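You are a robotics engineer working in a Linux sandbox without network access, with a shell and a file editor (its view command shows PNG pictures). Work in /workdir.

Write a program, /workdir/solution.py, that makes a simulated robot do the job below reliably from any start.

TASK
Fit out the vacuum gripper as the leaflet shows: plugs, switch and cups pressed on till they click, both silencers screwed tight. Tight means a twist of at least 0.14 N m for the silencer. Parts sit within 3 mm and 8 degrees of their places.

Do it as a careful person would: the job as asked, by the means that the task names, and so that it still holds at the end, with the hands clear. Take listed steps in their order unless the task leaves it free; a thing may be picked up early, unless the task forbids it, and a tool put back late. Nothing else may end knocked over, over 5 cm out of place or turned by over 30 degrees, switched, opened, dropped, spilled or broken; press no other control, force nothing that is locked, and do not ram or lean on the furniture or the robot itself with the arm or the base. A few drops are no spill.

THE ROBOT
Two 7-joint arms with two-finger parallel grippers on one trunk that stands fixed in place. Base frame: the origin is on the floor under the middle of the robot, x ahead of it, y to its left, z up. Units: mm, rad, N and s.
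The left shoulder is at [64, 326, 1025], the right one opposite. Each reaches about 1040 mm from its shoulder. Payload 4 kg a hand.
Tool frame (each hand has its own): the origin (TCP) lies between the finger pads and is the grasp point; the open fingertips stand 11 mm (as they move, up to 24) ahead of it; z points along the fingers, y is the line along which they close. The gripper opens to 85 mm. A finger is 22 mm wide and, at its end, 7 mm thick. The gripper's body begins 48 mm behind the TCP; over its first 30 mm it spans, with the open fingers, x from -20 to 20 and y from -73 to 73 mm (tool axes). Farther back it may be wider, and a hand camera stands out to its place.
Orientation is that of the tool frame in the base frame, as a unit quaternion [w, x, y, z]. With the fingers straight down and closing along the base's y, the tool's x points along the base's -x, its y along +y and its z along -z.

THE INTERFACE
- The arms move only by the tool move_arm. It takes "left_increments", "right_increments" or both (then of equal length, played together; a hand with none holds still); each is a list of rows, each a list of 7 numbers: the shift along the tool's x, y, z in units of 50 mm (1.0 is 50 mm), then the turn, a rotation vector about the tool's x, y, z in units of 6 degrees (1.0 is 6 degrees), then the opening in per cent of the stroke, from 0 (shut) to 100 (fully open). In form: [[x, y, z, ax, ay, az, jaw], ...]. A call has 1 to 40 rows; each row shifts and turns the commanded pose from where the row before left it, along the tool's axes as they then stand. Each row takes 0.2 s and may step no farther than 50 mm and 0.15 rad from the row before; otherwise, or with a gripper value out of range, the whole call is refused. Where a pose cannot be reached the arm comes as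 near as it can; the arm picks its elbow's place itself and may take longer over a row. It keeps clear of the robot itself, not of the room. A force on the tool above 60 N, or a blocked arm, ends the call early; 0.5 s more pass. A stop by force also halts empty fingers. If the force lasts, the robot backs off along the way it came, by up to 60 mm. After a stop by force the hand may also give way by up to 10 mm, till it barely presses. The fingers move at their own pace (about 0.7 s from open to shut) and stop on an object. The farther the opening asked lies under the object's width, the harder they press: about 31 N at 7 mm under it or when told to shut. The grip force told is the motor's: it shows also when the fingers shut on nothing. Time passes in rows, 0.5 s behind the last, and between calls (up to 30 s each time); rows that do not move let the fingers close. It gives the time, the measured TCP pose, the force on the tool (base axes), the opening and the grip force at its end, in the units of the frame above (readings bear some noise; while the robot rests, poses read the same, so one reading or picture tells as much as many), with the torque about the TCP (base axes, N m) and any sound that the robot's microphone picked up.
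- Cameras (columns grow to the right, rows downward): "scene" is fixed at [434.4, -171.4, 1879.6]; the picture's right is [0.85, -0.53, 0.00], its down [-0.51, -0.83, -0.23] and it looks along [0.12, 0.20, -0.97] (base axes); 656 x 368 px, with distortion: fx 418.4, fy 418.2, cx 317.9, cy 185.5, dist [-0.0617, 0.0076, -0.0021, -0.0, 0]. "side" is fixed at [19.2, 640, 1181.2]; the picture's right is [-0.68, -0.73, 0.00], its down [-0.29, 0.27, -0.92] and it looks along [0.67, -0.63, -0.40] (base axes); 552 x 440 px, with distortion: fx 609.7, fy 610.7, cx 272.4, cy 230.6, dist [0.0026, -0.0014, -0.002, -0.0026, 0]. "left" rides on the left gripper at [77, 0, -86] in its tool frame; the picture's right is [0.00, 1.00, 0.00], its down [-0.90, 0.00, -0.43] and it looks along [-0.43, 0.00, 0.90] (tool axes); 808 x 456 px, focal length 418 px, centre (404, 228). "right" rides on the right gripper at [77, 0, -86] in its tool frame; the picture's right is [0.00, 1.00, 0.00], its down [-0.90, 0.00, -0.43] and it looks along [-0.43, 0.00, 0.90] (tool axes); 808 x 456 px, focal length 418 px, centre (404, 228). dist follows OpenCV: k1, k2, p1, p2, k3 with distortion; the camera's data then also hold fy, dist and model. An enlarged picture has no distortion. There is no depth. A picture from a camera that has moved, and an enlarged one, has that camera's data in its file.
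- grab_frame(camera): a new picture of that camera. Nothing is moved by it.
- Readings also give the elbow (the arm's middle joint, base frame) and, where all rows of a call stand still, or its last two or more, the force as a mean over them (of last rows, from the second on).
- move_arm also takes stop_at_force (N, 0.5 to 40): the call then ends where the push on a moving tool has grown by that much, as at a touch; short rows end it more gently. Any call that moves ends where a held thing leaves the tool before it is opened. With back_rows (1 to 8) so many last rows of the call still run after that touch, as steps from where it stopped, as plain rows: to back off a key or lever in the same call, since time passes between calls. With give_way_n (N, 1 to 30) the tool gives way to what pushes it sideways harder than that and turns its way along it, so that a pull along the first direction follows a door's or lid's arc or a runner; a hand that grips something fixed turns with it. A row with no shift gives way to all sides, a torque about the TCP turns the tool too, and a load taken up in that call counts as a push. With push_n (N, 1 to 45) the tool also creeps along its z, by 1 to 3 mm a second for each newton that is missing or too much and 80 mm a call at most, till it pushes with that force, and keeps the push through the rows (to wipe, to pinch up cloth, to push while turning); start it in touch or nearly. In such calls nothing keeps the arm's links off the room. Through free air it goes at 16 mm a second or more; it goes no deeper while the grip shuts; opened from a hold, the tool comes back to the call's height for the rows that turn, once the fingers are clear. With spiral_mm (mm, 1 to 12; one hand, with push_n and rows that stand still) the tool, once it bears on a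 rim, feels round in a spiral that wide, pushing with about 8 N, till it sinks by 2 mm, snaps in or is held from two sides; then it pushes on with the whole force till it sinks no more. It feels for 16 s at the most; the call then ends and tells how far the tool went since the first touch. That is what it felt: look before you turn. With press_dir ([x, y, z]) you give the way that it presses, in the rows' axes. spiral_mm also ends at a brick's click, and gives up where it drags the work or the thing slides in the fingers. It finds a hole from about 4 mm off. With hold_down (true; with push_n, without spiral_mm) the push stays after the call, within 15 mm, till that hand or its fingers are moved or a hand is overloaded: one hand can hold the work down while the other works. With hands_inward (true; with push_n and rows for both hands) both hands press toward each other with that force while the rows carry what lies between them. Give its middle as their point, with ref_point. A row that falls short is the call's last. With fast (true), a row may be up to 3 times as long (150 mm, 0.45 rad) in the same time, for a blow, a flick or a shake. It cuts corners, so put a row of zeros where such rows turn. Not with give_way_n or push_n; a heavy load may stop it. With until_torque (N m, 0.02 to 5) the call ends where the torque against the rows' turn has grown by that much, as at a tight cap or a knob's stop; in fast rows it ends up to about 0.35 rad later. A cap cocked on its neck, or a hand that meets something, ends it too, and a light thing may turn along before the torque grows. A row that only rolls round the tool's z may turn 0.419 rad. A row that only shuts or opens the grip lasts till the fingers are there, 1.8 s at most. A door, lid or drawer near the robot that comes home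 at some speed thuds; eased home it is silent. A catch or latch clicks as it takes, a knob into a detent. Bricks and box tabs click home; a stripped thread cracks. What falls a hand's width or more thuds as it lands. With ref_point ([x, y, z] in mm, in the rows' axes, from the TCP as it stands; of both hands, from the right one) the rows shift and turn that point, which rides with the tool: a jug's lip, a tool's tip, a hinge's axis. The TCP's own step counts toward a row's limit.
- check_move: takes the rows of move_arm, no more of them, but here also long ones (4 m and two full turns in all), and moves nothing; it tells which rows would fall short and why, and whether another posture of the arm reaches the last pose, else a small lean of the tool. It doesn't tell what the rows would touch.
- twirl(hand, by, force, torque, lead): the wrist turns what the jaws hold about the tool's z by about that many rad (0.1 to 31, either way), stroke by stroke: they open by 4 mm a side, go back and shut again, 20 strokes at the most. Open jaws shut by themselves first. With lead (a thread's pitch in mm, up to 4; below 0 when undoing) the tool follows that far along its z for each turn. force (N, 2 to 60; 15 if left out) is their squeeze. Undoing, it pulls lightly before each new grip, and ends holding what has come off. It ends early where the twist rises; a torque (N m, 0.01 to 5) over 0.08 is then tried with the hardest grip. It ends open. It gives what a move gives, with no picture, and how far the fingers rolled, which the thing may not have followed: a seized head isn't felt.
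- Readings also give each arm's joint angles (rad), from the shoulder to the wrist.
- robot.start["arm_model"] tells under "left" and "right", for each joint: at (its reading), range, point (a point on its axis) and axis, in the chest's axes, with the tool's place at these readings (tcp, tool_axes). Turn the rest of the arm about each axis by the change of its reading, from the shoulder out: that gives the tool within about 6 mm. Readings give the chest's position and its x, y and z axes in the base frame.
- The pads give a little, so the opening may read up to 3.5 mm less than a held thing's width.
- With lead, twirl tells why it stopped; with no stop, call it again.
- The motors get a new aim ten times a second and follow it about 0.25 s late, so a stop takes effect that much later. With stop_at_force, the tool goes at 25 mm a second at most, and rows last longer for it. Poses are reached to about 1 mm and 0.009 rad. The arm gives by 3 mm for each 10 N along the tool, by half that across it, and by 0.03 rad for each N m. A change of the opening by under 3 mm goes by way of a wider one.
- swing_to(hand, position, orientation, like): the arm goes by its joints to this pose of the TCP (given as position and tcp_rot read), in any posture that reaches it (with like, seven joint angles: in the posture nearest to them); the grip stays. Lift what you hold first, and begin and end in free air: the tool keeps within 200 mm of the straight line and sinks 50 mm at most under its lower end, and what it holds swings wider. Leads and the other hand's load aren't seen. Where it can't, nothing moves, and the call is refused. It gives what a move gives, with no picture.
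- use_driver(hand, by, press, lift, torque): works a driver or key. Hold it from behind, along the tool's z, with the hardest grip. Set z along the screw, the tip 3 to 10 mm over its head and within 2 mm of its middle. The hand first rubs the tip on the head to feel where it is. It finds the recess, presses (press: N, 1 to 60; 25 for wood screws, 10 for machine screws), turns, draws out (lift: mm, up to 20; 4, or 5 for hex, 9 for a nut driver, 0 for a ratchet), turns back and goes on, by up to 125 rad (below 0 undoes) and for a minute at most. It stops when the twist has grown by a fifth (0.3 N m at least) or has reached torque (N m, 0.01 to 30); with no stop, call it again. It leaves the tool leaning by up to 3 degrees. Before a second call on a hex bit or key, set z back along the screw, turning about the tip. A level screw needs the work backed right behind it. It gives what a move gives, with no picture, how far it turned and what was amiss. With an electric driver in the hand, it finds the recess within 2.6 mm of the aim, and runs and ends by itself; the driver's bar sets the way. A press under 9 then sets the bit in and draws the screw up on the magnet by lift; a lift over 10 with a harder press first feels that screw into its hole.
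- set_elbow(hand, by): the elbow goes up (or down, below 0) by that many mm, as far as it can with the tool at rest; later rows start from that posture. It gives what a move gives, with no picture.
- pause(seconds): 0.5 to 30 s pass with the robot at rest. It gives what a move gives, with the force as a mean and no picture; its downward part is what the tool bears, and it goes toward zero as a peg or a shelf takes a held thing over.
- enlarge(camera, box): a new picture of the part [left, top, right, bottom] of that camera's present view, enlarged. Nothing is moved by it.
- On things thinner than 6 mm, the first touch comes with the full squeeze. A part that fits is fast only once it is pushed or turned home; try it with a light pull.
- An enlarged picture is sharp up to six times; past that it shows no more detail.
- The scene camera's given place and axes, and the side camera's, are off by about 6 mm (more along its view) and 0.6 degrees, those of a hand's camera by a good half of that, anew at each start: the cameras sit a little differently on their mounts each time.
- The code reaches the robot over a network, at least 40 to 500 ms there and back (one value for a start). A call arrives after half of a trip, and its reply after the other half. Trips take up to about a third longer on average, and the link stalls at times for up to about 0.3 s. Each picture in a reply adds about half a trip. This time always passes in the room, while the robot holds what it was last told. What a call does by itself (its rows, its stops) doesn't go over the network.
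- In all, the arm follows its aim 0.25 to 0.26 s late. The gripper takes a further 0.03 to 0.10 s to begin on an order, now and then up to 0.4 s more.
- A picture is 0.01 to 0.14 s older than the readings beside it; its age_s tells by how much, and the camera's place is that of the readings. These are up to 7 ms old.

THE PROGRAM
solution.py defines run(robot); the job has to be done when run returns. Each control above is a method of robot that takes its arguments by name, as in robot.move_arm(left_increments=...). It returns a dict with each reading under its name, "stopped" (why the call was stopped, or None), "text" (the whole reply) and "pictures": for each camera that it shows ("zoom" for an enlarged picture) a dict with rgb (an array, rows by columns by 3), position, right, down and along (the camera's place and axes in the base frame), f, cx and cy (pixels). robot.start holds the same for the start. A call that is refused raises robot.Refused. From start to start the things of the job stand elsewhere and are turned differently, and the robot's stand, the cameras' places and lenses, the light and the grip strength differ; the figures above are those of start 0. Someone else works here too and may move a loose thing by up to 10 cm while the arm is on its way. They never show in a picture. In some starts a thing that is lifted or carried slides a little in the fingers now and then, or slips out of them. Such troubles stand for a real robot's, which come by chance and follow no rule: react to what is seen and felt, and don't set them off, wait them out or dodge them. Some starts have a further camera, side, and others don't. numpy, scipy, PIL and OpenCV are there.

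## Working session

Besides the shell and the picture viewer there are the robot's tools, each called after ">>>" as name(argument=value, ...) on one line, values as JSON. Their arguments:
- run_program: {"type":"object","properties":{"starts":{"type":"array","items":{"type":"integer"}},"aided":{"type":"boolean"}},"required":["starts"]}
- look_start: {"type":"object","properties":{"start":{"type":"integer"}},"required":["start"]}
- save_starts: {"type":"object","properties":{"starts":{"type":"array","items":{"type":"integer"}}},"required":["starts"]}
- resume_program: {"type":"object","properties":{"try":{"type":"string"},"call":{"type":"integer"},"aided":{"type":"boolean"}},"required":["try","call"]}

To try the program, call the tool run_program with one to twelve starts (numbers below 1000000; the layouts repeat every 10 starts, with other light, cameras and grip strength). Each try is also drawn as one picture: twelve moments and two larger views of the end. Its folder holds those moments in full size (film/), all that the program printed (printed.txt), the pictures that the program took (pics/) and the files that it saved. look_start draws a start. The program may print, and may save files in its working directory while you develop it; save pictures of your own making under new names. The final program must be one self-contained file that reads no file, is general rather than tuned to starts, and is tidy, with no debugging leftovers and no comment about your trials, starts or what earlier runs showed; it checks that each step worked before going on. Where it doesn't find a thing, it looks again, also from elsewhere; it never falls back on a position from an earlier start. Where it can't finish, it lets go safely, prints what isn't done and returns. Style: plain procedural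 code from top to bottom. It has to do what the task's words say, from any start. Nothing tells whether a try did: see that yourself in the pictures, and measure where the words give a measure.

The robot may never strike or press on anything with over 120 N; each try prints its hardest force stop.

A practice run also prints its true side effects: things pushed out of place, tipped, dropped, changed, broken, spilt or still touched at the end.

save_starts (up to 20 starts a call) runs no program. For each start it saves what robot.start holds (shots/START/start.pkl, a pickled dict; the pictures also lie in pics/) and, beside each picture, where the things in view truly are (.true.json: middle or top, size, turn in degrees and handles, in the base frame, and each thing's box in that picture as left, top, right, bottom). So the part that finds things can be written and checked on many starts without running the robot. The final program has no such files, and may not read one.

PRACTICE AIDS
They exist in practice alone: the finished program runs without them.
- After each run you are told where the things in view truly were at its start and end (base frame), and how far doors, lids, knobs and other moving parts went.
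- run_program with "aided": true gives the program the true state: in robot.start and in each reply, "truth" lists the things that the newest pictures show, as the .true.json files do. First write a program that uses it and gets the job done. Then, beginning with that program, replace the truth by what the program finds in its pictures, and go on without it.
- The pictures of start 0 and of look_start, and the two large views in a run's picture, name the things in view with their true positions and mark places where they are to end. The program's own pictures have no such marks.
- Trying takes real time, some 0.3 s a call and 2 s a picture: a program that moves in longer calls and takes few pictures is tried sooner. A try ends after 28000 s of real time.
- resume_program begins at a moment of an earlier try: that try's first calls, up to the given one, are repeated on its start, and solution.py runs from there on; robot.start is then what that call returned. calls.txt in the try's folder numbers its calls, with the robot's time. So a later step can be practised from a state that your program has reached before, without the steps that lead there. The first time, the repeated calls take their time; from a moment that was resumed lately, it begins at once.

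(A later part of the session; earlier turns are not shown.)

>>> resume_program(try="024_start159", call=719, aided=true)

```text
start 159: the program ran to its end; ended at 1918 s after 119 calls; force stops 0; side effects: none; picture: runs/026_start159/film.png
truly, at the start (base frame, mm): spacer sleeve middle [649.0, -611.0, 755.0], turned -99.0 degrees; spacer sleeve middle [743.0, -194.0, 755.0], turned 33.0 degrees; spacer sleeve middle [341.0, -475.0, 755.0], turned 142.0 degrees; spacer sleeve middle [358.0, -853.0, 755.0], turned 7.0 degrees; pump cartridge middle [857.0, -303.0, 766.0], turned 76.0 degrees; locating pin middle [550.0, -370.0, 763.0], turned 102.0 degrees; pump cartridge middle [782.0, -401.0, 766.0], turned 78.0 degrees; locating pin middle [581.0, -345.0, 763.0], turned 44.0 degrees; suction cup middle [653.0, -198.0, 757.0], turned -80.0 degrees; suction cup middle [442.0, -445.0, 757.0], turned -116.0 degrees; suction cup middle [395.0, -505.0, 757.0], turned -58.0 degrees; suction cup middle [478.0, -345.0, 757.0], turned -10.0 degrees; silencer middle [666.0, -123.0, 762.0], turned -55.0 degrees; blanking plug middle [475.0, -692.0, 755.0], turned 164.0 degrees; silencer middle [311.0, -586.0, 762.0], turned -117.0 degrees; blanking plug middle [624.0, -405.0, 755.0], turned -88.0 degrees
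truly, at the end (base frame, mm): spacer sleeve middle [647.0, -610.0, 755.0], turned -100.0 degrees; spacer sleeve middle [743.0, -194.0, 755.0], turned 33.0 degrees; spacer sleeve middle [341.0, -475.0, 755.0], turned 142.0 degrees; spacer sleeve middle [358.0, -853.0, 755.0], turned 7.0 degrees; pump cartridge middle [578.0, -579.0, 816.0], turned -74.0 degrees; locating pin middle [482.0, -607.0, 813.0], turned -126.0 degrees; pump cartridge middle [621.0, -536.0, 816.0], turned 64.0 degrees; locating pin middle [629.0, -460.0, 813.0], turned 30.0 degrees; suction cup middle [653.0, -198.0, 757.0], turned -80.0 degrees; suction cup middle [442.0, -445.0, 757.0], turned -116.0 degrees; suction cup middle [395.0, -505.0, 757.0], turned -58.0 degrees; suction cup middle [478.0, -345.0, 757.0], turned -10.0 degrees; silencer middle [666.0, -123.0, 762.0], turned -55.0 degrees; blanking plug middle [484.0, -534.0, 807.0], turned -167.0 degrees; silencer middle [311.0, -586.0, 762.0], turned -117.0 degrees; blanking plug middle [585.0, -501.0, 807.0], turned -85.0 degrees
left []
cpu 28 calls 722 views 26 t 1918 {'PLAN call': 3, 'STAGE': 2, '>> things': 2}
```

```bash
cd /workdir && cat build.sh && wc -l src/*.py && grep -n "origin" src/*.py | head -20 && grep -n "def set_down" -A25 src/h_work.py && grep -n "def clear_the_view" -A25 src/*.py
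```

```text
#!/bin/bash
cd /workdir
if [ "$1" = final ]; then cat src/[a-z]_*.py > solution.py; else cat src/[a-z]_*.py src/dev_tail.py $1 > solution.py; fi
cat src/[a-z]_*.py > w/sol.py
python3 w/lint.py w/sol.py; python3 -c "import ast;ast.parse(open('solution.py').read())"
   107 src/a_data.py
   183 src/b_geom.py
   236 src/c_robot.py
   302 src/d_vision.py
   118 src/dev_tail.py
   141 src/e_find.py
   277 src/f_things.py
   225 src/g_plan.py
   486 src/h_work.py
    56 src/z_run.py
  2131 total
src/a_data.py:3:Places are given in the cell frame. Its origin is the middle of the gripper body's top face,
src/b_geom.py:97:    """An A3 board that leans back on a base plate; its origin is the middle of its front edge."""
src/c_robot.py:19:    origin, axes = STATE["frame"][hand]
src/c_robot.py:21:    return axes.T @ (reading(hand, "position") - origin), axes.T @ Rotation.from_quat([x, y, z, w]).as_matrix()
src/c_robot.py:94:    origin, axes = STATE["frame"][hand]
src/c_robot.py:100:        reply = call("swing_to", hand=hand, position=(origin + axes @ p).tolist(),
src/c_robot.py:119:    origin, axes = STATE["frame"][hand]
src/c_robot.py:120:    return axes.T @ (shoulder(hand) - origin)
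src/c_robot.py:125:    origin, axes = STATE["frame"][hand]
src/c_robot.py:126:    wrist = origin + axes @ (p - WRIST * R[:, 2]) - shoulder(hand)
src/c_robot.py:139:    origin, axes = STATE["frame"][hand]
src/c_robot.py:226:    origin, axes = STATE["frame"][hand]
src/c_robot.py:229:    return axes.T @ (p - origin), axes.T @ tool_axes(bearing, 0.1)
src/d_vision.py:28:    (origin, axes), (position, given) = frame, view["given"]
src/d_vision.py:29:    view["c"] = axes.T @ (position + given @ mount[:3] - origin)
src/e_find.py:34:def set_frame(hand, origin, axes):
src/e_find.py:35:    STATE["frame"][hand] = (origin, axes)
src/e_find.py:82:    origin, axes = STATE["frame"][hand]
src/e_find.py:85:        return np.r_[origin[:2] + x[:2], PLATE_HEIGHT + x[2]], axes @ rot_z(x[3] / 1000)
src/e_find.py:92:    x = np.r_[0, 0, origin[2] - PLATE_HEIGHT, 0, STATE["mount"][hand]]
242:def set_down(hand, goals):
243-    """Set the held part down on the table, in the first of these poses that the hand can reach."""
244-    thing = STATE["held"]
245-    for goal in goals:
246-        access, _ = bring(hand, goal, 20)
247-        if not STATE["held"]:
248-            return
249-        if access:
250-            if move(hand, access["p"] + 4 * UP, access["R"], step=4, stop_at_force=4):
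251-                move(hand, access["p"] - 8 * UP, step=0.8, stop_at_force=2.5)
252-            if still_held(hand):
253-                p, R = held_pose(hand, thing["hold"])
254-                let_go(hand, access["opening"])
255-                thing.update(p=np.r_[p[:2], resting_place(thing["kind"], goal[1], p, TABLE)[2]], R=access["part_axes"])
256-                leave(hand, access["way"])
257-            return
258-    for spot, bearing in free_spots(thing, 560, 12):
259-        if np.isfinite(strain(hand, spot, tool_axes(bearing, 0))) and travel(hand, spot + 170 * UP, tool_axes(bearing, 0)):
260-            move(hand, spot, step=4, stop_at_force=4)
261-            break
262-    let_go(hand, thing["width"] + 14)
263-    nudge(hand, UP * max(0, CRUISE + 30 - tool_pose(hand)[0][2]))
264-    forget(thing)
265-
266-
267-def clicked():
src/z_run.py:5:def clear_the_view():
src/z_run.py-6-    """Raise both hands to their resting places."""
src/z_run.py-7-    for hand in HANDS:
src/z_run.py-8-        set_frame(hand, np.zeros(3), np.eye(3))
src/z_run.py-9-        p, R = tool_pose(hand)
src/z_run.py-10-        move(hand, p + UP * max(0, 1120 - p[2]))
src/z_run.py-11-    for hand in HANDS + HANDS:
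src/z_run.py-12-        if np.linalg.norm(tool_pose(hand)[0] - rest_pose(hand)[0]) > 10:
src/z_run.py-13-            swing(hand, *rest_pose(hand))
src/z_run.py-14-
src/z_run.py-15-
src/z_run.py-16-def work(steps):
src/z_run.py-17-    """Take the steps in order, striking each off when it is done."""
src/z_run.py-18-    while steps:
src/z_run.py-19-        kind, seat, mouth = steps[0]
src/z_run.py-20-        thing = fit_part(kind, np.array(seat, float), mouth - seat[2])
src/z_run.py-21-        if not thing or kind == "silencer" and not screw_tight(thing):
src/z_run.py-22-            return
src/z_run.py-23-        steps.pop(0)
src/z_run.py-24-
src/z_run.py-25-
src/z_run.py-26-def do_job(steps):
src/z_run.py-27-    clear_the_view()
src/z_run.py-28-    views = find_body()
src/z_run.py-29-    if views:
src/z_run.py-30-        survey(views, refit=True)
```

```bash
cd /workdir && cat src/a_data.py src/b_geom.py src/c_robot.py
```

```text
"""Fit out the vacuum gripper as its leaflet shows.

Places are given in the cell frame. Its origin is the middle of the gripper body's top face,
x runs to the right along the body, y away from its lettered side and z up. The program finds
this frame in its pictures. Units: mm, rad, N.
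"""
import itertools

import cv2
import numpy as np
from scipy.spatial.transform import Rotation

UP = np.array([0.0, 0.0, 1.0])
TABLE = -50.0
PLATE_HEIGHT = 790.0
TABLE_AREA = (-405, 620, -239, 330)

# The room's fixed furniture: x, y and z limits, and the radius of its upright edges.
FURNITURE = [
    (-405, 1200, -239, 470, -90, TABLE - 0.9, 0),
    (-1200, 1200, 460, 560, -90, 900, 0),
    (-1200, -438, -232, 470, 50, 103, 0),
    (-640, -482, -155, -30, 100, 185, 0),
    (-1000, -490, 130, 470, 100, 700, 0),
    (342, 850, -700, -115, 140, 180, 32),
]

# Round features of the body: x, y, radius, height, radius of the bore's mouth, colour.
BOSSES = [(x, y, 6, 42, 2.4, "steel") for x in (-100, 100) for y in (-52, 52)] + [
    (-104, 0, 10.5, 16, 0, "steel"), (104, 0, 10.5, 16, 0, "steel"),
    (-45, 48, 11.5, 26, 0, "brass"), (15, 48, 11.5, 26, 0, "brass"),
    (50, -50, 10.5, 14, 0, "black"), (-45, -2, 10.5, 14, 0, "black"),
    (-23, -46, 9.5, 12, 0, "black"), (-1, -46, 9.5, 12, 0, "black"),
]

# The parts; heights count from a part's foot. grips: where the fingers can hold it (from and to which height, round which
# one, and how wide it is there); only the first serves to seat it. press: the most force for that. A turned part has
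# sections (a colour and pairs of height and radius) and marks (colour, height and radius of a round spot on one of its ends).
PARTS = {
    "plug": dict(colour="red", grips=[(12, 30, 21, 15.8), (12, 30, 16, 15.8)], press=24, clicks=True, marks=[],
                 sections=[("red", (0, 4.3), (1, 5), (12, 5)), ("red", (12, 8), (29.3, 8), (30, 7.4))]),
    "switch": dict(colour="green", grips=[(12, 36, 27, 28), (12, 36, 19, 28)], press=30, clicks=True),
    "pin": dict(colour="steel", grips=[(14, 38, 29, 11.9), (0, 38, 15, 11.9)], press=8, clicks=False, marks=[("steel", 46, 1.7)],
                sections=[("steel", (0, 5.3), (0.8, 6), (38, 6)), ("steel", (38, 6), (46, 1.7))]),
    "cartridge": dict(colour="orange", grips=[(22, 46, 37, 14.1), (0, 46, 18, 14.1)], press=10, clicks=False, marks=[],
                      sections=[("orange", (0, 6.3), (0.8, 7), (46, 7)), ("white", (46, 5), (52, 5))]),
    "silencer": dict(colour="black", grips=[(16, 44, 35, 28.9), (0, 44, 14, 28.9)], press=5, hover=34, clicks=False, marks=[],
                     sections=[("black", (0, 15), (12, 15)), ("white", (12, 14.2), (37.5, 14.2)),
                               ("black", (37.5, 14.3), (43, 14.3), (44, 13.4))]),
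    "sleeve": dict(colour="black", grips=[(4, 30, 21, 21.6), (0, 30, 13, 21.6)], press=6, clicks=False,
                   marks=[("black", 30, 6.7), ("black", 0, 6.7)],
                   sections=[("black", (0, 10), (0.6, 10.5), (29.4, 10.5), (30, 10))]),
    "cup": dict(colour="blue", grips=[(20, 41, 32, 37.2), (0, 16, 4, 21.6)], press=30, clicks=True, marks=[("blue", 25, 2.9)],
                sections=[("brass", (0, 10.8), (16, 10.8)), ("blue", (16, 12.5), (20.5, 16.6), (25.5, 12.5)),
                          ("blue", (25.5, 12.5), (33.5, 19.6), (34, 19.6))]),
}

# Hues in degrees, with their spread, in the plane of log(red / green) and log(blue / green).
HUES = {"red": (0, 15), "orange": (-43, 12), "brass": (-68, 12), "green": (-155, 25), "blue": (130, 25)}

# The silencers' thread: its pitch and length. They are turned till the twist is TIGHT, or has long been FIRM (N m).
PITCH, THREAD = 1.5, 4.5
TIGHT, FIRM = 0.32, 0.19

# Between places, all that the hand carries keeps above this height.
CRUISE = 85.0

# The merit from which a find counts as sure.
SURE = 0.57

# The leaflet's steps in order: the part, where its foot belongs, and the height at which it meets its seat.
STEPS = (
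    [("plug", (50, -50, 2), 14), ("plug", (-45, -2, 2), 14), ("switch", (-12, -46, 1.5), 13.5)]
    + [("pin", (x, 0, 0), 16) for x in (-104, 104)]
    + [("cartridge", (x, 48, 0), 26) for x in (-45, 15)]
    + [("silencer", (x, 48, 18.5), 26) for x in (-45, 15)]
    + [("sleeve", (x, y, 0), 42) for y in (52, -52) for x in (-100, 100)]
    + [("cup", (x, y, 30), 42) for y in (52, -52) for x in (-100, 100)]
)

# Rounds of places for the hand camera, each with the point of the table that it looks at.
VIEWPOINTS = [
    [((-260, -170, 340), (-275, -100)), ((-240, 110, 340), (-250, 40)), ((20, 130, 340), (20, 50)),
     ((290, 110, 340), (330, 20)), ((260, -150, 340), (275, -90)), ((0, -190, 340), (0, -110))],
    [((170, -170, 220), (400, -150)), ((420, 40, 260), (440, -100)), ((400, 120, 300), (450, 150)), ((150, 130, 260), (150, 150)),
     ((-120, 130, 260), (-140, 150)), ((-290, -20, 270), (-330, 0)), ((-150, -150, 240), (-170, -140))],
]

# The two loose storage plates: x, y and radius of their collars.
NESTS = {
    "left nest": [(-30, 29, 12), (-30, -21, 12), (30, 29, 11), (30, -21, 11)],
    "right nest": [(-30, 29, 10), (30, 29, 10), (-11, -21, 10), (11, -21, 8)],
}
NEST_TOP = TABLE + 6

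# Where the leaflet and the plates are looked for: round which point, how far from it, and at which turns (degrees).
STANDS = {"leaflet": ((-30, 230), 150, range(-36, 37, 2)),
          "left nest": ((-235, -39), 110, range(-44, 45, 4)), "right nest": ((235, -39), 110, range(-44, 45, 4))}

# The arm: upper arm, forearm, wrist to TCP; and the hand camera in the tool frame.
UPPER_ARM, FOREARM, WRIST = 420.8, 314.4, 309.5
CAMERA_AT = np.array([77.0, 0.0, -86.0])
CAMERA_AXES = np.array([[0, 1, 0], [-0.9028, 0, -0.4301], [-0.4301, 0, 0.9028]]).T
HANDS = ("left", "right")

# What the program knows at run time.
STATE = {}


# ---------------------------------------------------------------- geometry

def rot(vector):
    return cv2.Rodrigues(np.asarray(vector, float))[0]


def rot_x(angle):
    return rot([angle, 0, 0])


def rot_y(angle):
    return rot([0, angle, 0])


def rot_z(angle):
    return rot([0, 0, angle])


def rotvec(R):
    return Rotation.from_matrix(R).as_rotvec()


def unit(vector):
    return vector / max(np.linalg.norm(vector), 1e-9)


def tool_axes(yaw, lean):
    """Fingers down, camera side toward yaw, the fingers leaning toward the camera side."""
    return rot_z(yaw) @ np.diag([1.0, -1.0, -1.0]) @ rot_y(lean)


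def lathe(profile, x=0.0, y=0.0):
    """Points of a turned shape, from (height, radius) pairs."""
    a = np.linspace(0, 2 * np.pi, 40, endpoint=False)
    return np.vstack([np.c_[x + r * np.cos(a), y + r * np.sin(a), np.full(40, z)] for z, r in profile])


def corners(x0, x1, y0, y1, z0, z1):
    return np.array(list(itertools.product((x0, x1), (y0, y1), (z0, z1))), float)


def piece(points, colour, order_at=None):
    """A convex piece of a shape. Pieces hide each other by the distance of order_at."""
    return dict(points=points, colour=colour, order_at=points.mean(0) if order_at is None else np.array(order_at))


def block(x0, x1, y0, y1, z0, z1, radius=0.0):
    """A solid for clearance checks. Its rows: the middle, three of axes, half sizes, the radius of its upright edges."""
    low, high = np.array([x0, y0, z0], float), np.array([x1, y1, z1], float)
    return np.vstack([(low + high) / 2, np.eye(3), (high - low) / 2 - [radius, radius, 0], np.full(3, radius)])


def column(x, y, radius, z0, z1):
    return block(x - radius, x + radius, y - radius, y + radius, z0, z1, radius)


def placed(solids, p, R):
    return [np.vstack([p + R @ solid[0], R @ solid[1:4], solid[4:]]) for solid in solids]


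def distances(points, solids):
    """From each solid to each point; below 0 the point lies inside."""
    d = np.abs((points - solids[:, :1]) @ solids[:, 1:4]) - solids[:, 4:5]
    x, y, z = d[..., 0], d[..., 1], d[..., 2]
    across = np.sqrt(np.maximum(x, 0) ** 2 + np.maximum(y, 0) ** 2) + np.minimum(np.maximum(x, y), 0) - solids[:, 5, :1]
    return np.sqrt(np.maximum(across, 0) ** 2 + np.maximum(z, 0) ** 2) + np.minimum(np.maximum(across, z), 0)


def gap(balls, solids):
    """Least distance between balls (rows of x, y, z, radius) and solids; below 0 they overlap."""
    return float((distances(balls[:, :3], np.asarray(solids)) - balls[:, 3]).min()) if len(solids) and len(balls) else 99.0


def body_model():
    shape = [piece(corners(-124, 124, -74, 74, -0.1, 0), "steel", (0, 0, -900))]
    solids = [block(-124, 124, -74, 74, -21, 0), block(-100, 100, -60, 60, TABLE, -20)]
    for x, y, r, h, bore, colour in BOSSES:
        chamfer = 1.5 if bore else 0.5
        shape.append(piece(lathe([(0, r), (h - chamfer, r), (h, r - chamfer)], x, y), colour))
        if bore:
            shape.append(piece(lathe([(h, bore)], x, y), "black"))
        solids.append(column(x, y, r, 0, h))
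    return dict(shape=shape, solids=solids)


def nest_model(collars):
    shape, solids = [piece(corners(-57, 57, -54.5, 54.5, 5.9, 6), "steel", (0, 0, -900))], [block(-57, 57, -54.5, 54.5, 0, 6)]
    for x, y, r in collars:
        shape += [piece(lathe([(6, r), (18, r)], x, y), "steel"), piece(lathe([(18, r - 4.5)], x, y), "steel")]
        solids.append(column(x, y, r, 6, 18))
    return dict(shape=shape, solids=solids)


def leaflet_model():
    """An A3 board that leans back on a base plate; its origin is the middle of its front edge."""
    foot, lean = np.array([0, 0, 4.0]), rot_x(-np.pi / 6)
    return dict(shape=[piece(corners(-210, 210, 0, 0.1, 0, 297) @ lean.T + foot, "white")],
                solids=placed([block(-212, 212, -2, 8, -4, 300)], foot, lean) + [block(-212, 212, 0, 160, 0, 6)])


def turned_model(sections, marks):
    shape, solids = [], []
    for colour, *profile in sections:
        low, high = profile[0][0], profile[-1][0]
        shape.append(piece(lathe(profile), colour, (0, 0, (low + high) / 2)))
        solids.append(column(0, 0, max(r for _, r in profile), low, high))
    for colour, z, r in marks:
        shape.append(piece(lathe([(z, r)]), colour, (0, 0, high + 1 if z else -1)))
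    return dict(shape=shape, solids=solids)


def switch_model():
    """A box with rounded edges, a thick and a thin stem below, and a display with lettering on top."""
    rounding = np.array([1.5 * unit(np.array(d, float)) for d in itertools.product((-1, 0, 1), repeat=3)])
    box = (corners(-19.5, 19.5, -12.5, 12.5, 13.5, 34.5)[:, None] + rounding).reshape(-1, 3)
    shape = [piece(box, "green", (0, 0, 18)), piece(corners(-15, 15, -8.5, 8.5, 36, 36), "black", (0, 0, 54)),
             piece(corners(-4.3, 12.2, -3.3, 3.3, 36, 36), "letters", (0, 0, 54.1)),
             piece(lathe([(0, 4.3), (0.7, 5), (12, 5)], -11), "brass", (-0.1, 0, 6)),
             piece(lathe([(0, 2), (0.7, 2.6), (12, 2.6)], 11), "steel", (0.1, 0, 6))]
    return dict(shape=shape, solids=[block(-21, 21, -14, 14, 12, 36), column(-11, 0, 5, 0, 12), column(11, 0, 2.6, 0, 12)])


def all_models():
    models = {name: nest_model(collars) for name, collars in NESTS.items()}
    models.update(body=body_model(), leaflet=leaflet_model())
    for kind, part in PARTS.items():
        models[kind] = switch_model() if kind == "switch" else turned_model(part["sections"], part["marks"])
    for model in models.values():
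        model["points"] = np.vstack([part["points"] for part in model["shape"]])
        model["middle"] = (model["points"].min(0) + model["points"].max(0)) / 2
    return models


MODELS = all_models()


# ---------------------------------------------------------------- the hand's shape

def fingertip(opening):
    """How far the fingertips stand ahead of the TCP."""
    return -33 + np.sqrt(57.5 ** 2 - (opening / 2 - 5.5) ** 2)


def finger_pieces(opening):
    """Convex pieces of both fingers with their links, in the tool frame."""
    pad, tip = opening / 2, fingertip(opening)
    y, z = pad + 7.7, tip - 44.5
    pieces = [
        corners(-11, 11, pad, pad + 7.7, tip - 38, tip),
        np.vstack([corners(-7.5, 7.5, pad + 2, pad + 11, tip - 20, tip - 2),
                   corners(-13.5, 13.5, pad + 1, pad + 15, z - 5, z + 9)]),
        corners(-13.5, 13.5, pad + 1, y + 25, z - 13, z + 6),
        np.vstack([corners(-20, 20, y - 7, y + 7, z - 7, z + 7), corners(-20, 20, 6, 20, -85, -70)]),
        np.vstack([corners(-13.5, 13.5, y + 11, y + 25, z - 13, z + 1),
                   corners(-13.5, 13.5, 50, 63 + 0.13 * opening, -92, -66)]),
    ]
    return pieces + [points * [1, -1, 1] for points in pieces]


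def hand_balls(opening):
    """The hand up to the wrist as balls in the tool frame; all but the fingers with some margin."""
    pad, tip = opening / 2, fingertip(opening)
    y, z = pad + 7.7, tip - 44.5
    balls = [(x, pad + d, tip - k, 0) for x in (-11, -5.5, 0, 5.5, 11) for d in (0, 7.7) for k in (0, 6, 13, 21, 29, 37)]
    balls += [(x, pad + 8 + 0.1 * k, tip - k, 4) for x in (-4, 4) for k in range(6, 38, 6)]
    balls += [(x, y + d, z - 0.3 * d, 8.5) for x in (-7, 7) for d in (0, 9, 18)]
    for t in np.linspace(0, 1, 5):
        balls += [(x, y + t * (13 - y), z + t * (-77 - z), 8.5) for x in (-13, 13)]
        balls += [(x, (1 - t) * (y + 18) + t * (57 + 0.13 * opening), z - 6 + t * (-77 - z), 9) for x in (-7, 7)]
    balls += [(x, -y, z, r) for x, y, z, r in balls]
    balls += [(x, y, -60, 15) for x in (-5, 5) for y in (-12, 0, 12)]
    balls += [(0, y, -85, 25) for y in (-40, -20, 0, 20, 40)]
    balls += [(-42, y, z, 16) for y in (-8, 8) for z in (-86, -100, -112)]
    balls += [(x, y, z, 20) for x, z in ((78, -89), (85, -101), (58, -112)) for y in (-10, 10)]
    balls += [(60, y, -145, 30) for y in (-28, 0, 28)]
    balls += [(0, 0, z, 53) for z in range(-125, -290, -30)] + [(0, 0, -WRIST, 72)]
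    return np.array(balls, float)


def moved_balls(balls, p, R):
    return np.c_[balls[:, :3] @ R.T + p, balls[:, 3]]


# ---------------------------------------------------------------- readings and moves

def call(control, **arguments):
    reply = getattr(STATE["robot"], control)(**arguments)
    STATE["readings"].update(reply)
    if reply.get("heard"):
        STATE["sounds"].append(str(reply["heard"]))
    return reply


def reading(hand, name):
    return STATE["readings"][hand + "_" + name]


def tool_pose(hand):
    """The measured TCP and tool axes in the cell frame."""
    origin, axes = STATE["frame"][hand]
    w, x, y, z = reading(hand, "tcp_rot")
    return axes.T @ (reading(hand, "position") - origin), axes.T @ Rotation.from_quat([x, y, z, w]).as_matrix()


def row(hand, shift=(0, 0, 0), turn=(0, 0, 0)):
    jaw = float(np.clip(STATE["jaw"][hand] / 0.85, 0, 100))
    return [float(s) / 50 for s in shift] + [float(np.degrees(t)) / 6 for t in turn] + [jaw]


def play(hand, rows, **options):
    """Play rows. True if the hand got through them all."""
    for first in range(0, len(rows), 40):
        reply = call("move_arm", **{hand + "_increments": rows[first:first + 40]}, **options)
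        if reply["stopped"] or any("out of reach" in key for key in reply):
            STATE["aim"][hand] = tool_pose(hand)
            return False
    return True


def rows_to(hand, p, R, step=30.0):
    """The rows for a straight line from the hand's aim to a new one, in whole tenths of a millimetre."""
    start, start_axes = at, axes = STATE["aim"][hand]
    whole_turn, rows = rotvec(start_axes.T @ R), []
    count = int(max(1, np.ceil(np.linalg.norm(p - start) / step), np.ceil(np.linalg.norm(whole_turn) / 0.14)))
    for share in np.arange(1, count + 1) / count:
        shift = np.round((start + share * (p - start) - at) @ axes, 1)
        turn = np.round(rotvec(axes.T @ start_axes @ rot(share * whole_turn)), 3)
        rows.append(row(hand, shift, turn))
        at, axes = at + axes @ shift, axes @ rot(turn)
    STATE["aim"][hand] = (at, axes)
    return rows


def move(hand, p, R=None, step=30.0, **options):
    """Move in a straight line. True if nothing stopped the hand."""
    return play(hand, rows_to(hand, p, STATE["aim"][hand][1] if R is None else R, step) + [row(hand)], **options)


def nudge(hand, shift, **options):
    return move(hand, STATE["aim"][hand][0] + shift, **options)


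def follow(hand, poses, **options):
    return all(move(hand, p, R, **options) for p, R in poses)


def settle(hand, p, R, within=0.4):
    """Correct the aim till the measured pose is the wanted one."""
    for share in (0.8, 0.6, 0.5):
        (at, axes), (aim, aim_axes) = tool_pose(hand), STATE["aim"][hand]
        miss = p - at
        if np.linalg.norm(miss * [1, 1, 0.4]) < within and np.linalg.norm(rotvec(R @ axes.T)) < 0.012:
            break
        move(hand, aim + share * miss, rot(share * rotvec(R @ axes.T)) @ aim_axes, step=12)
    STATE["aim"][hand] = (np.array(p, float), R)


def force(hand):
    """The force on the tool in the cell frame."""
    return STATE["frame"][hand][1].T @ reading(hand, "ft_force")


def holding(hand):
    return STATE["held"] is not None and abs(reading(hand, "opening") - STATE["held"]["width"]) < 6


def set_jaw(hand, opening):
    STATE["jaw"][hand] = opening
    play(hand, [row(hand)])
    return reading(hand, "opening")


def swing(hand, p, R):
    """Go to a pose by the joints, elbow up; where the robot refuses that, by rows along the same way. True if it got there."""
    origin, axes = STATE["frame"][hand]
    x, y, z, w = Rotation.from_matrix(axes @ R).as_quat()
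    side = 1 if hand == "right" else -1
    q = joints(hand, p, R)
    like = [side * q[0], q[1], 0, q[2], -side * q[3], q[4], -side * q[5]]
    try:
        reply = call("swing_to", hand=hand, position=(origin + axes @ p).tolist(),
                     orientation=[float(w), float(x), float(y), float(z)], like=[float(a) for a in like])
        through = not reply["stopped"]
    except STATE["robot"].Refused:
        start = joints(hand, *tool_pose(hand))
        stops = [arm_places(hand, start + t * (q - start))[1:] for t in np.linspace(0, 1, 2 + int(np.abs(q - start).max() / 0.12))]
        through = play(hand, [line for stop in stops[1:-1] + [(p, R)] for line in rows_to(hand, *stop, 35)] + [row(hand)])
    arrived = through and np.linalg.norm(tool_pose(hand)[0] - p) < 6
    STATE["aim"][hand] = (np.array(p, float), R) if arrived else tool_pose(hand)
    return arrived


# ---------------------------------------------------------------- reach and clearance

def shoulder(hand):
    return np.array([60.0, 330.0 if hand == "left" else -330.0, 1025.0])


def shoulder_in_cell(hand):
    origin, axes = STATE["frame"][hand]
    return axes.T @ (shoulder(hand) - origin)


def joints(hand, p, R):
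    """Angles of the elbow-up posture: bearing, shoulder, elbow and the wrist's three."""
    origin, axes = STATE["frame"][hand]
    wrist = origin + axes @ (p - WRIST * R[:, 2]) - shoulder(hand)
    span = np.linalg.norm(wrist)
    elbow = np.arccos(np.clip((span ** 2 - UPPER_ARM ** 2 - FOREARM ** 2) / (2 * UPPER_ARM * FOREARM), -1, 1))
    bearing = np.arctan2(wrist[1], wrist[0])
    lift = np.arccos(wrist[2] / span) - np.arctan2(FOREARM * np.sin(elbow), UPPER_ARM + FOREARM * np.cos(elbow))
    M = (rot_z(bearing) @ rot_y(lift + elbow)).T @ axes @ R
    sign = 1 if M[0, 2] >= 0 else -1
    return np.array([bearing, lift, elbow, np.arctan2(sign * M[1, 2], sign * M[0, 2]),
                     sign * np.arccos(np.clip(M[2, 2], -1, 1)), np.arctan2(-sign * M[2, 1], sign * M[2, 0])])


def arm_places(hand, q):
    """The elbow, the TCP and the tool axes at these angles, in the cell frame."""
    origin, axes = STATE["frame"][hand]
    upper = axes.T @ rot_z(q[0]) @ rot_y(q[1])
    fore = upper @ rot_y(q[2])
    R = fore @ rot_z(q[3]) @ rot_y(q[4]) @ rot_z(q[5] + np.pi)
    elbow = shoulder_in_cell(hand) + UPPER_ARM * upper[:, 2]
    return elbow, elbow + FOREARM * fore[:, 2] + WRIST * R[:, 2], R


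def strain(hand, p, R):
    """How awkward a pose is for the arm; infinite where it is out of reach. Plans keep a margin that a loaded hand may use."""
    q, margin = joints(hand, p, R), 0 if STATE["held"] else 0.07
    if not (0.16 + 2 * margin < q[2] < 2.37 - margin and (np.abs(q[[0, 4, 5]]) < np.array([2.67, 1.99, 2.92]) - margin).all()):
        return np.inf
    stretched = 4 * max(0, 0.6 - q[2])
    cramped = 4 * max(0, 0.15 - q[1]) + 4 * max(0, 0.3 - abs(q[4]))
    return stretched + cramped + 0.25 * abs(q[5]) + 0.3 * abs(q[3])


def least_room():
    """The least room for the hand. Plans keep a margin, since a part never sits in the fingers quite as planned.

    The allowance is for a part that can't be had otherwise: the hand is a little slimmer than its model, and feels its way.
    """
    return 0.5 if STATE["held"] else 1.4 - STATE["allowance"]


def clearance(hand, p, R, balls, solids):
    """Least distance of the hand (balls in the tool frame) and the forearm from the solids, as far as it matters."""
    elbow = arm_places(hand, joints(hand, p, R))[0]
    wrist = p - WRIST * R[:, 2]
    balls = np.vstack([moved_balls(balls, p, R), [(*(wrist + t * (elbow - wrist)), 70) for t in (0.25, 0.5, 0.75, 1)]])
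    front = np.linalg.norm(balls[:, :3] - p, axis=1) < 45
    away = distances(p[None], solids)[:, 0]
    return min(gap(balls[front], solids[away < 75]), gap(balls[~front], solids[(away < 150) | (solids[:, 4].max(1) > 70)]))


def solids_of(things):
    return [solid for thing in things for solid in placed(MODELS[thing["kind"]]["solids"], thing["p"], thing["R"])]


def obstacles(*without):
    others = [thing for thing in STATE["things"] if not any(thing is other for other in (*without, STATE["held"]))]
    return np.array([block(*limits) for limits in FURNITURE] + MODELS["body"]["solids"] + solids_of(others))


def load_balls(kind, hold, spare=0.0):
    """A held part as balls in the tool frame."""
    points = MODELS[kind]["points"][::5] @ hold[1].T + hold[0]
    return np.c_[points, np.full(len(points), spare)]


def travel(hand, p, R):
    """Swing to a pose, by way of higher stops where the direct way is not clear."""
    other, held = HANDS[hand == "left"], STATE["held"]
    if np.linalg.norm(arm_places(hand, joints(hand, p, R))[1] - p) > 1 or STATE["busy"] == other and not park(other):
        return False
    STATE["busy"] = hand
    balls, solids = hand_balls(reading(hand, "opening")), obstacles()
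    if held:
        balls = np.vstack([balls, load_balls(held["kind"], held["hold"])])

    def room(q):
        return clearance(hand, *arm_places(hand, q)[1:], balls, solids)

    for _ in range(2):
        start, goal = joints(hand, *tool_pose(hand)), joints(hand, p, R)
        wanted = min(20, 0.8 * room(start), 0.8 * room(goal))
        if np.abs(goal - start).max() < 0.12:
            return move(hand, p, R)
        routes = []
        for first, second in ((0, 0), (0.15, 0), (0, 0.15), (0.15, 0.15), (0.3, 0.3), (0.5, 0.5)):
            stops = [q - [0, a, 0, 0, 0, 0] for q, a in ((start, first), (goal, second)) if a] + [goal]
            least = min(room(a + t * (b - a)) for a, b in zip([start] + stops, stops) for t in np.linspace(0, 1, 17))
            routes.append((min(least, wanted), stops))
            if least >= wanted:
                break
        least, stops = max(routes, key=lambda route: route[0])
        if least > min(wanted, 3) - 1e-6 and all(swing(hand, *arm_places(hand, q)[1:]) for q in stops):
            return True
        if held and not holding(hand):
            return False
        swing(hand, *arm_places(hand, joints(hand, *tool_pose(hand)) - [0, 0.2, 0, 0, 0, 0])[1:])
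    return False


def rest_pose(hand):
    """High up near the shoulder, turned a little away from the other arm."""
    origin, axes = STATE["frame"][hand]
    bearing = 0.45 if hand == "left" else -0.45
    p = shoulder(hand) + rot_z(bearing) @ [400, 0, 110]
    return axes.T @ (p - origin), axes.T @ tool_axes(bearing, 0.1)


def park(hand):
    STATE["busy"] = None
    parked = travel(hand, *rest_pose(hand))
    STATE["busy"] = None
    return parked
```

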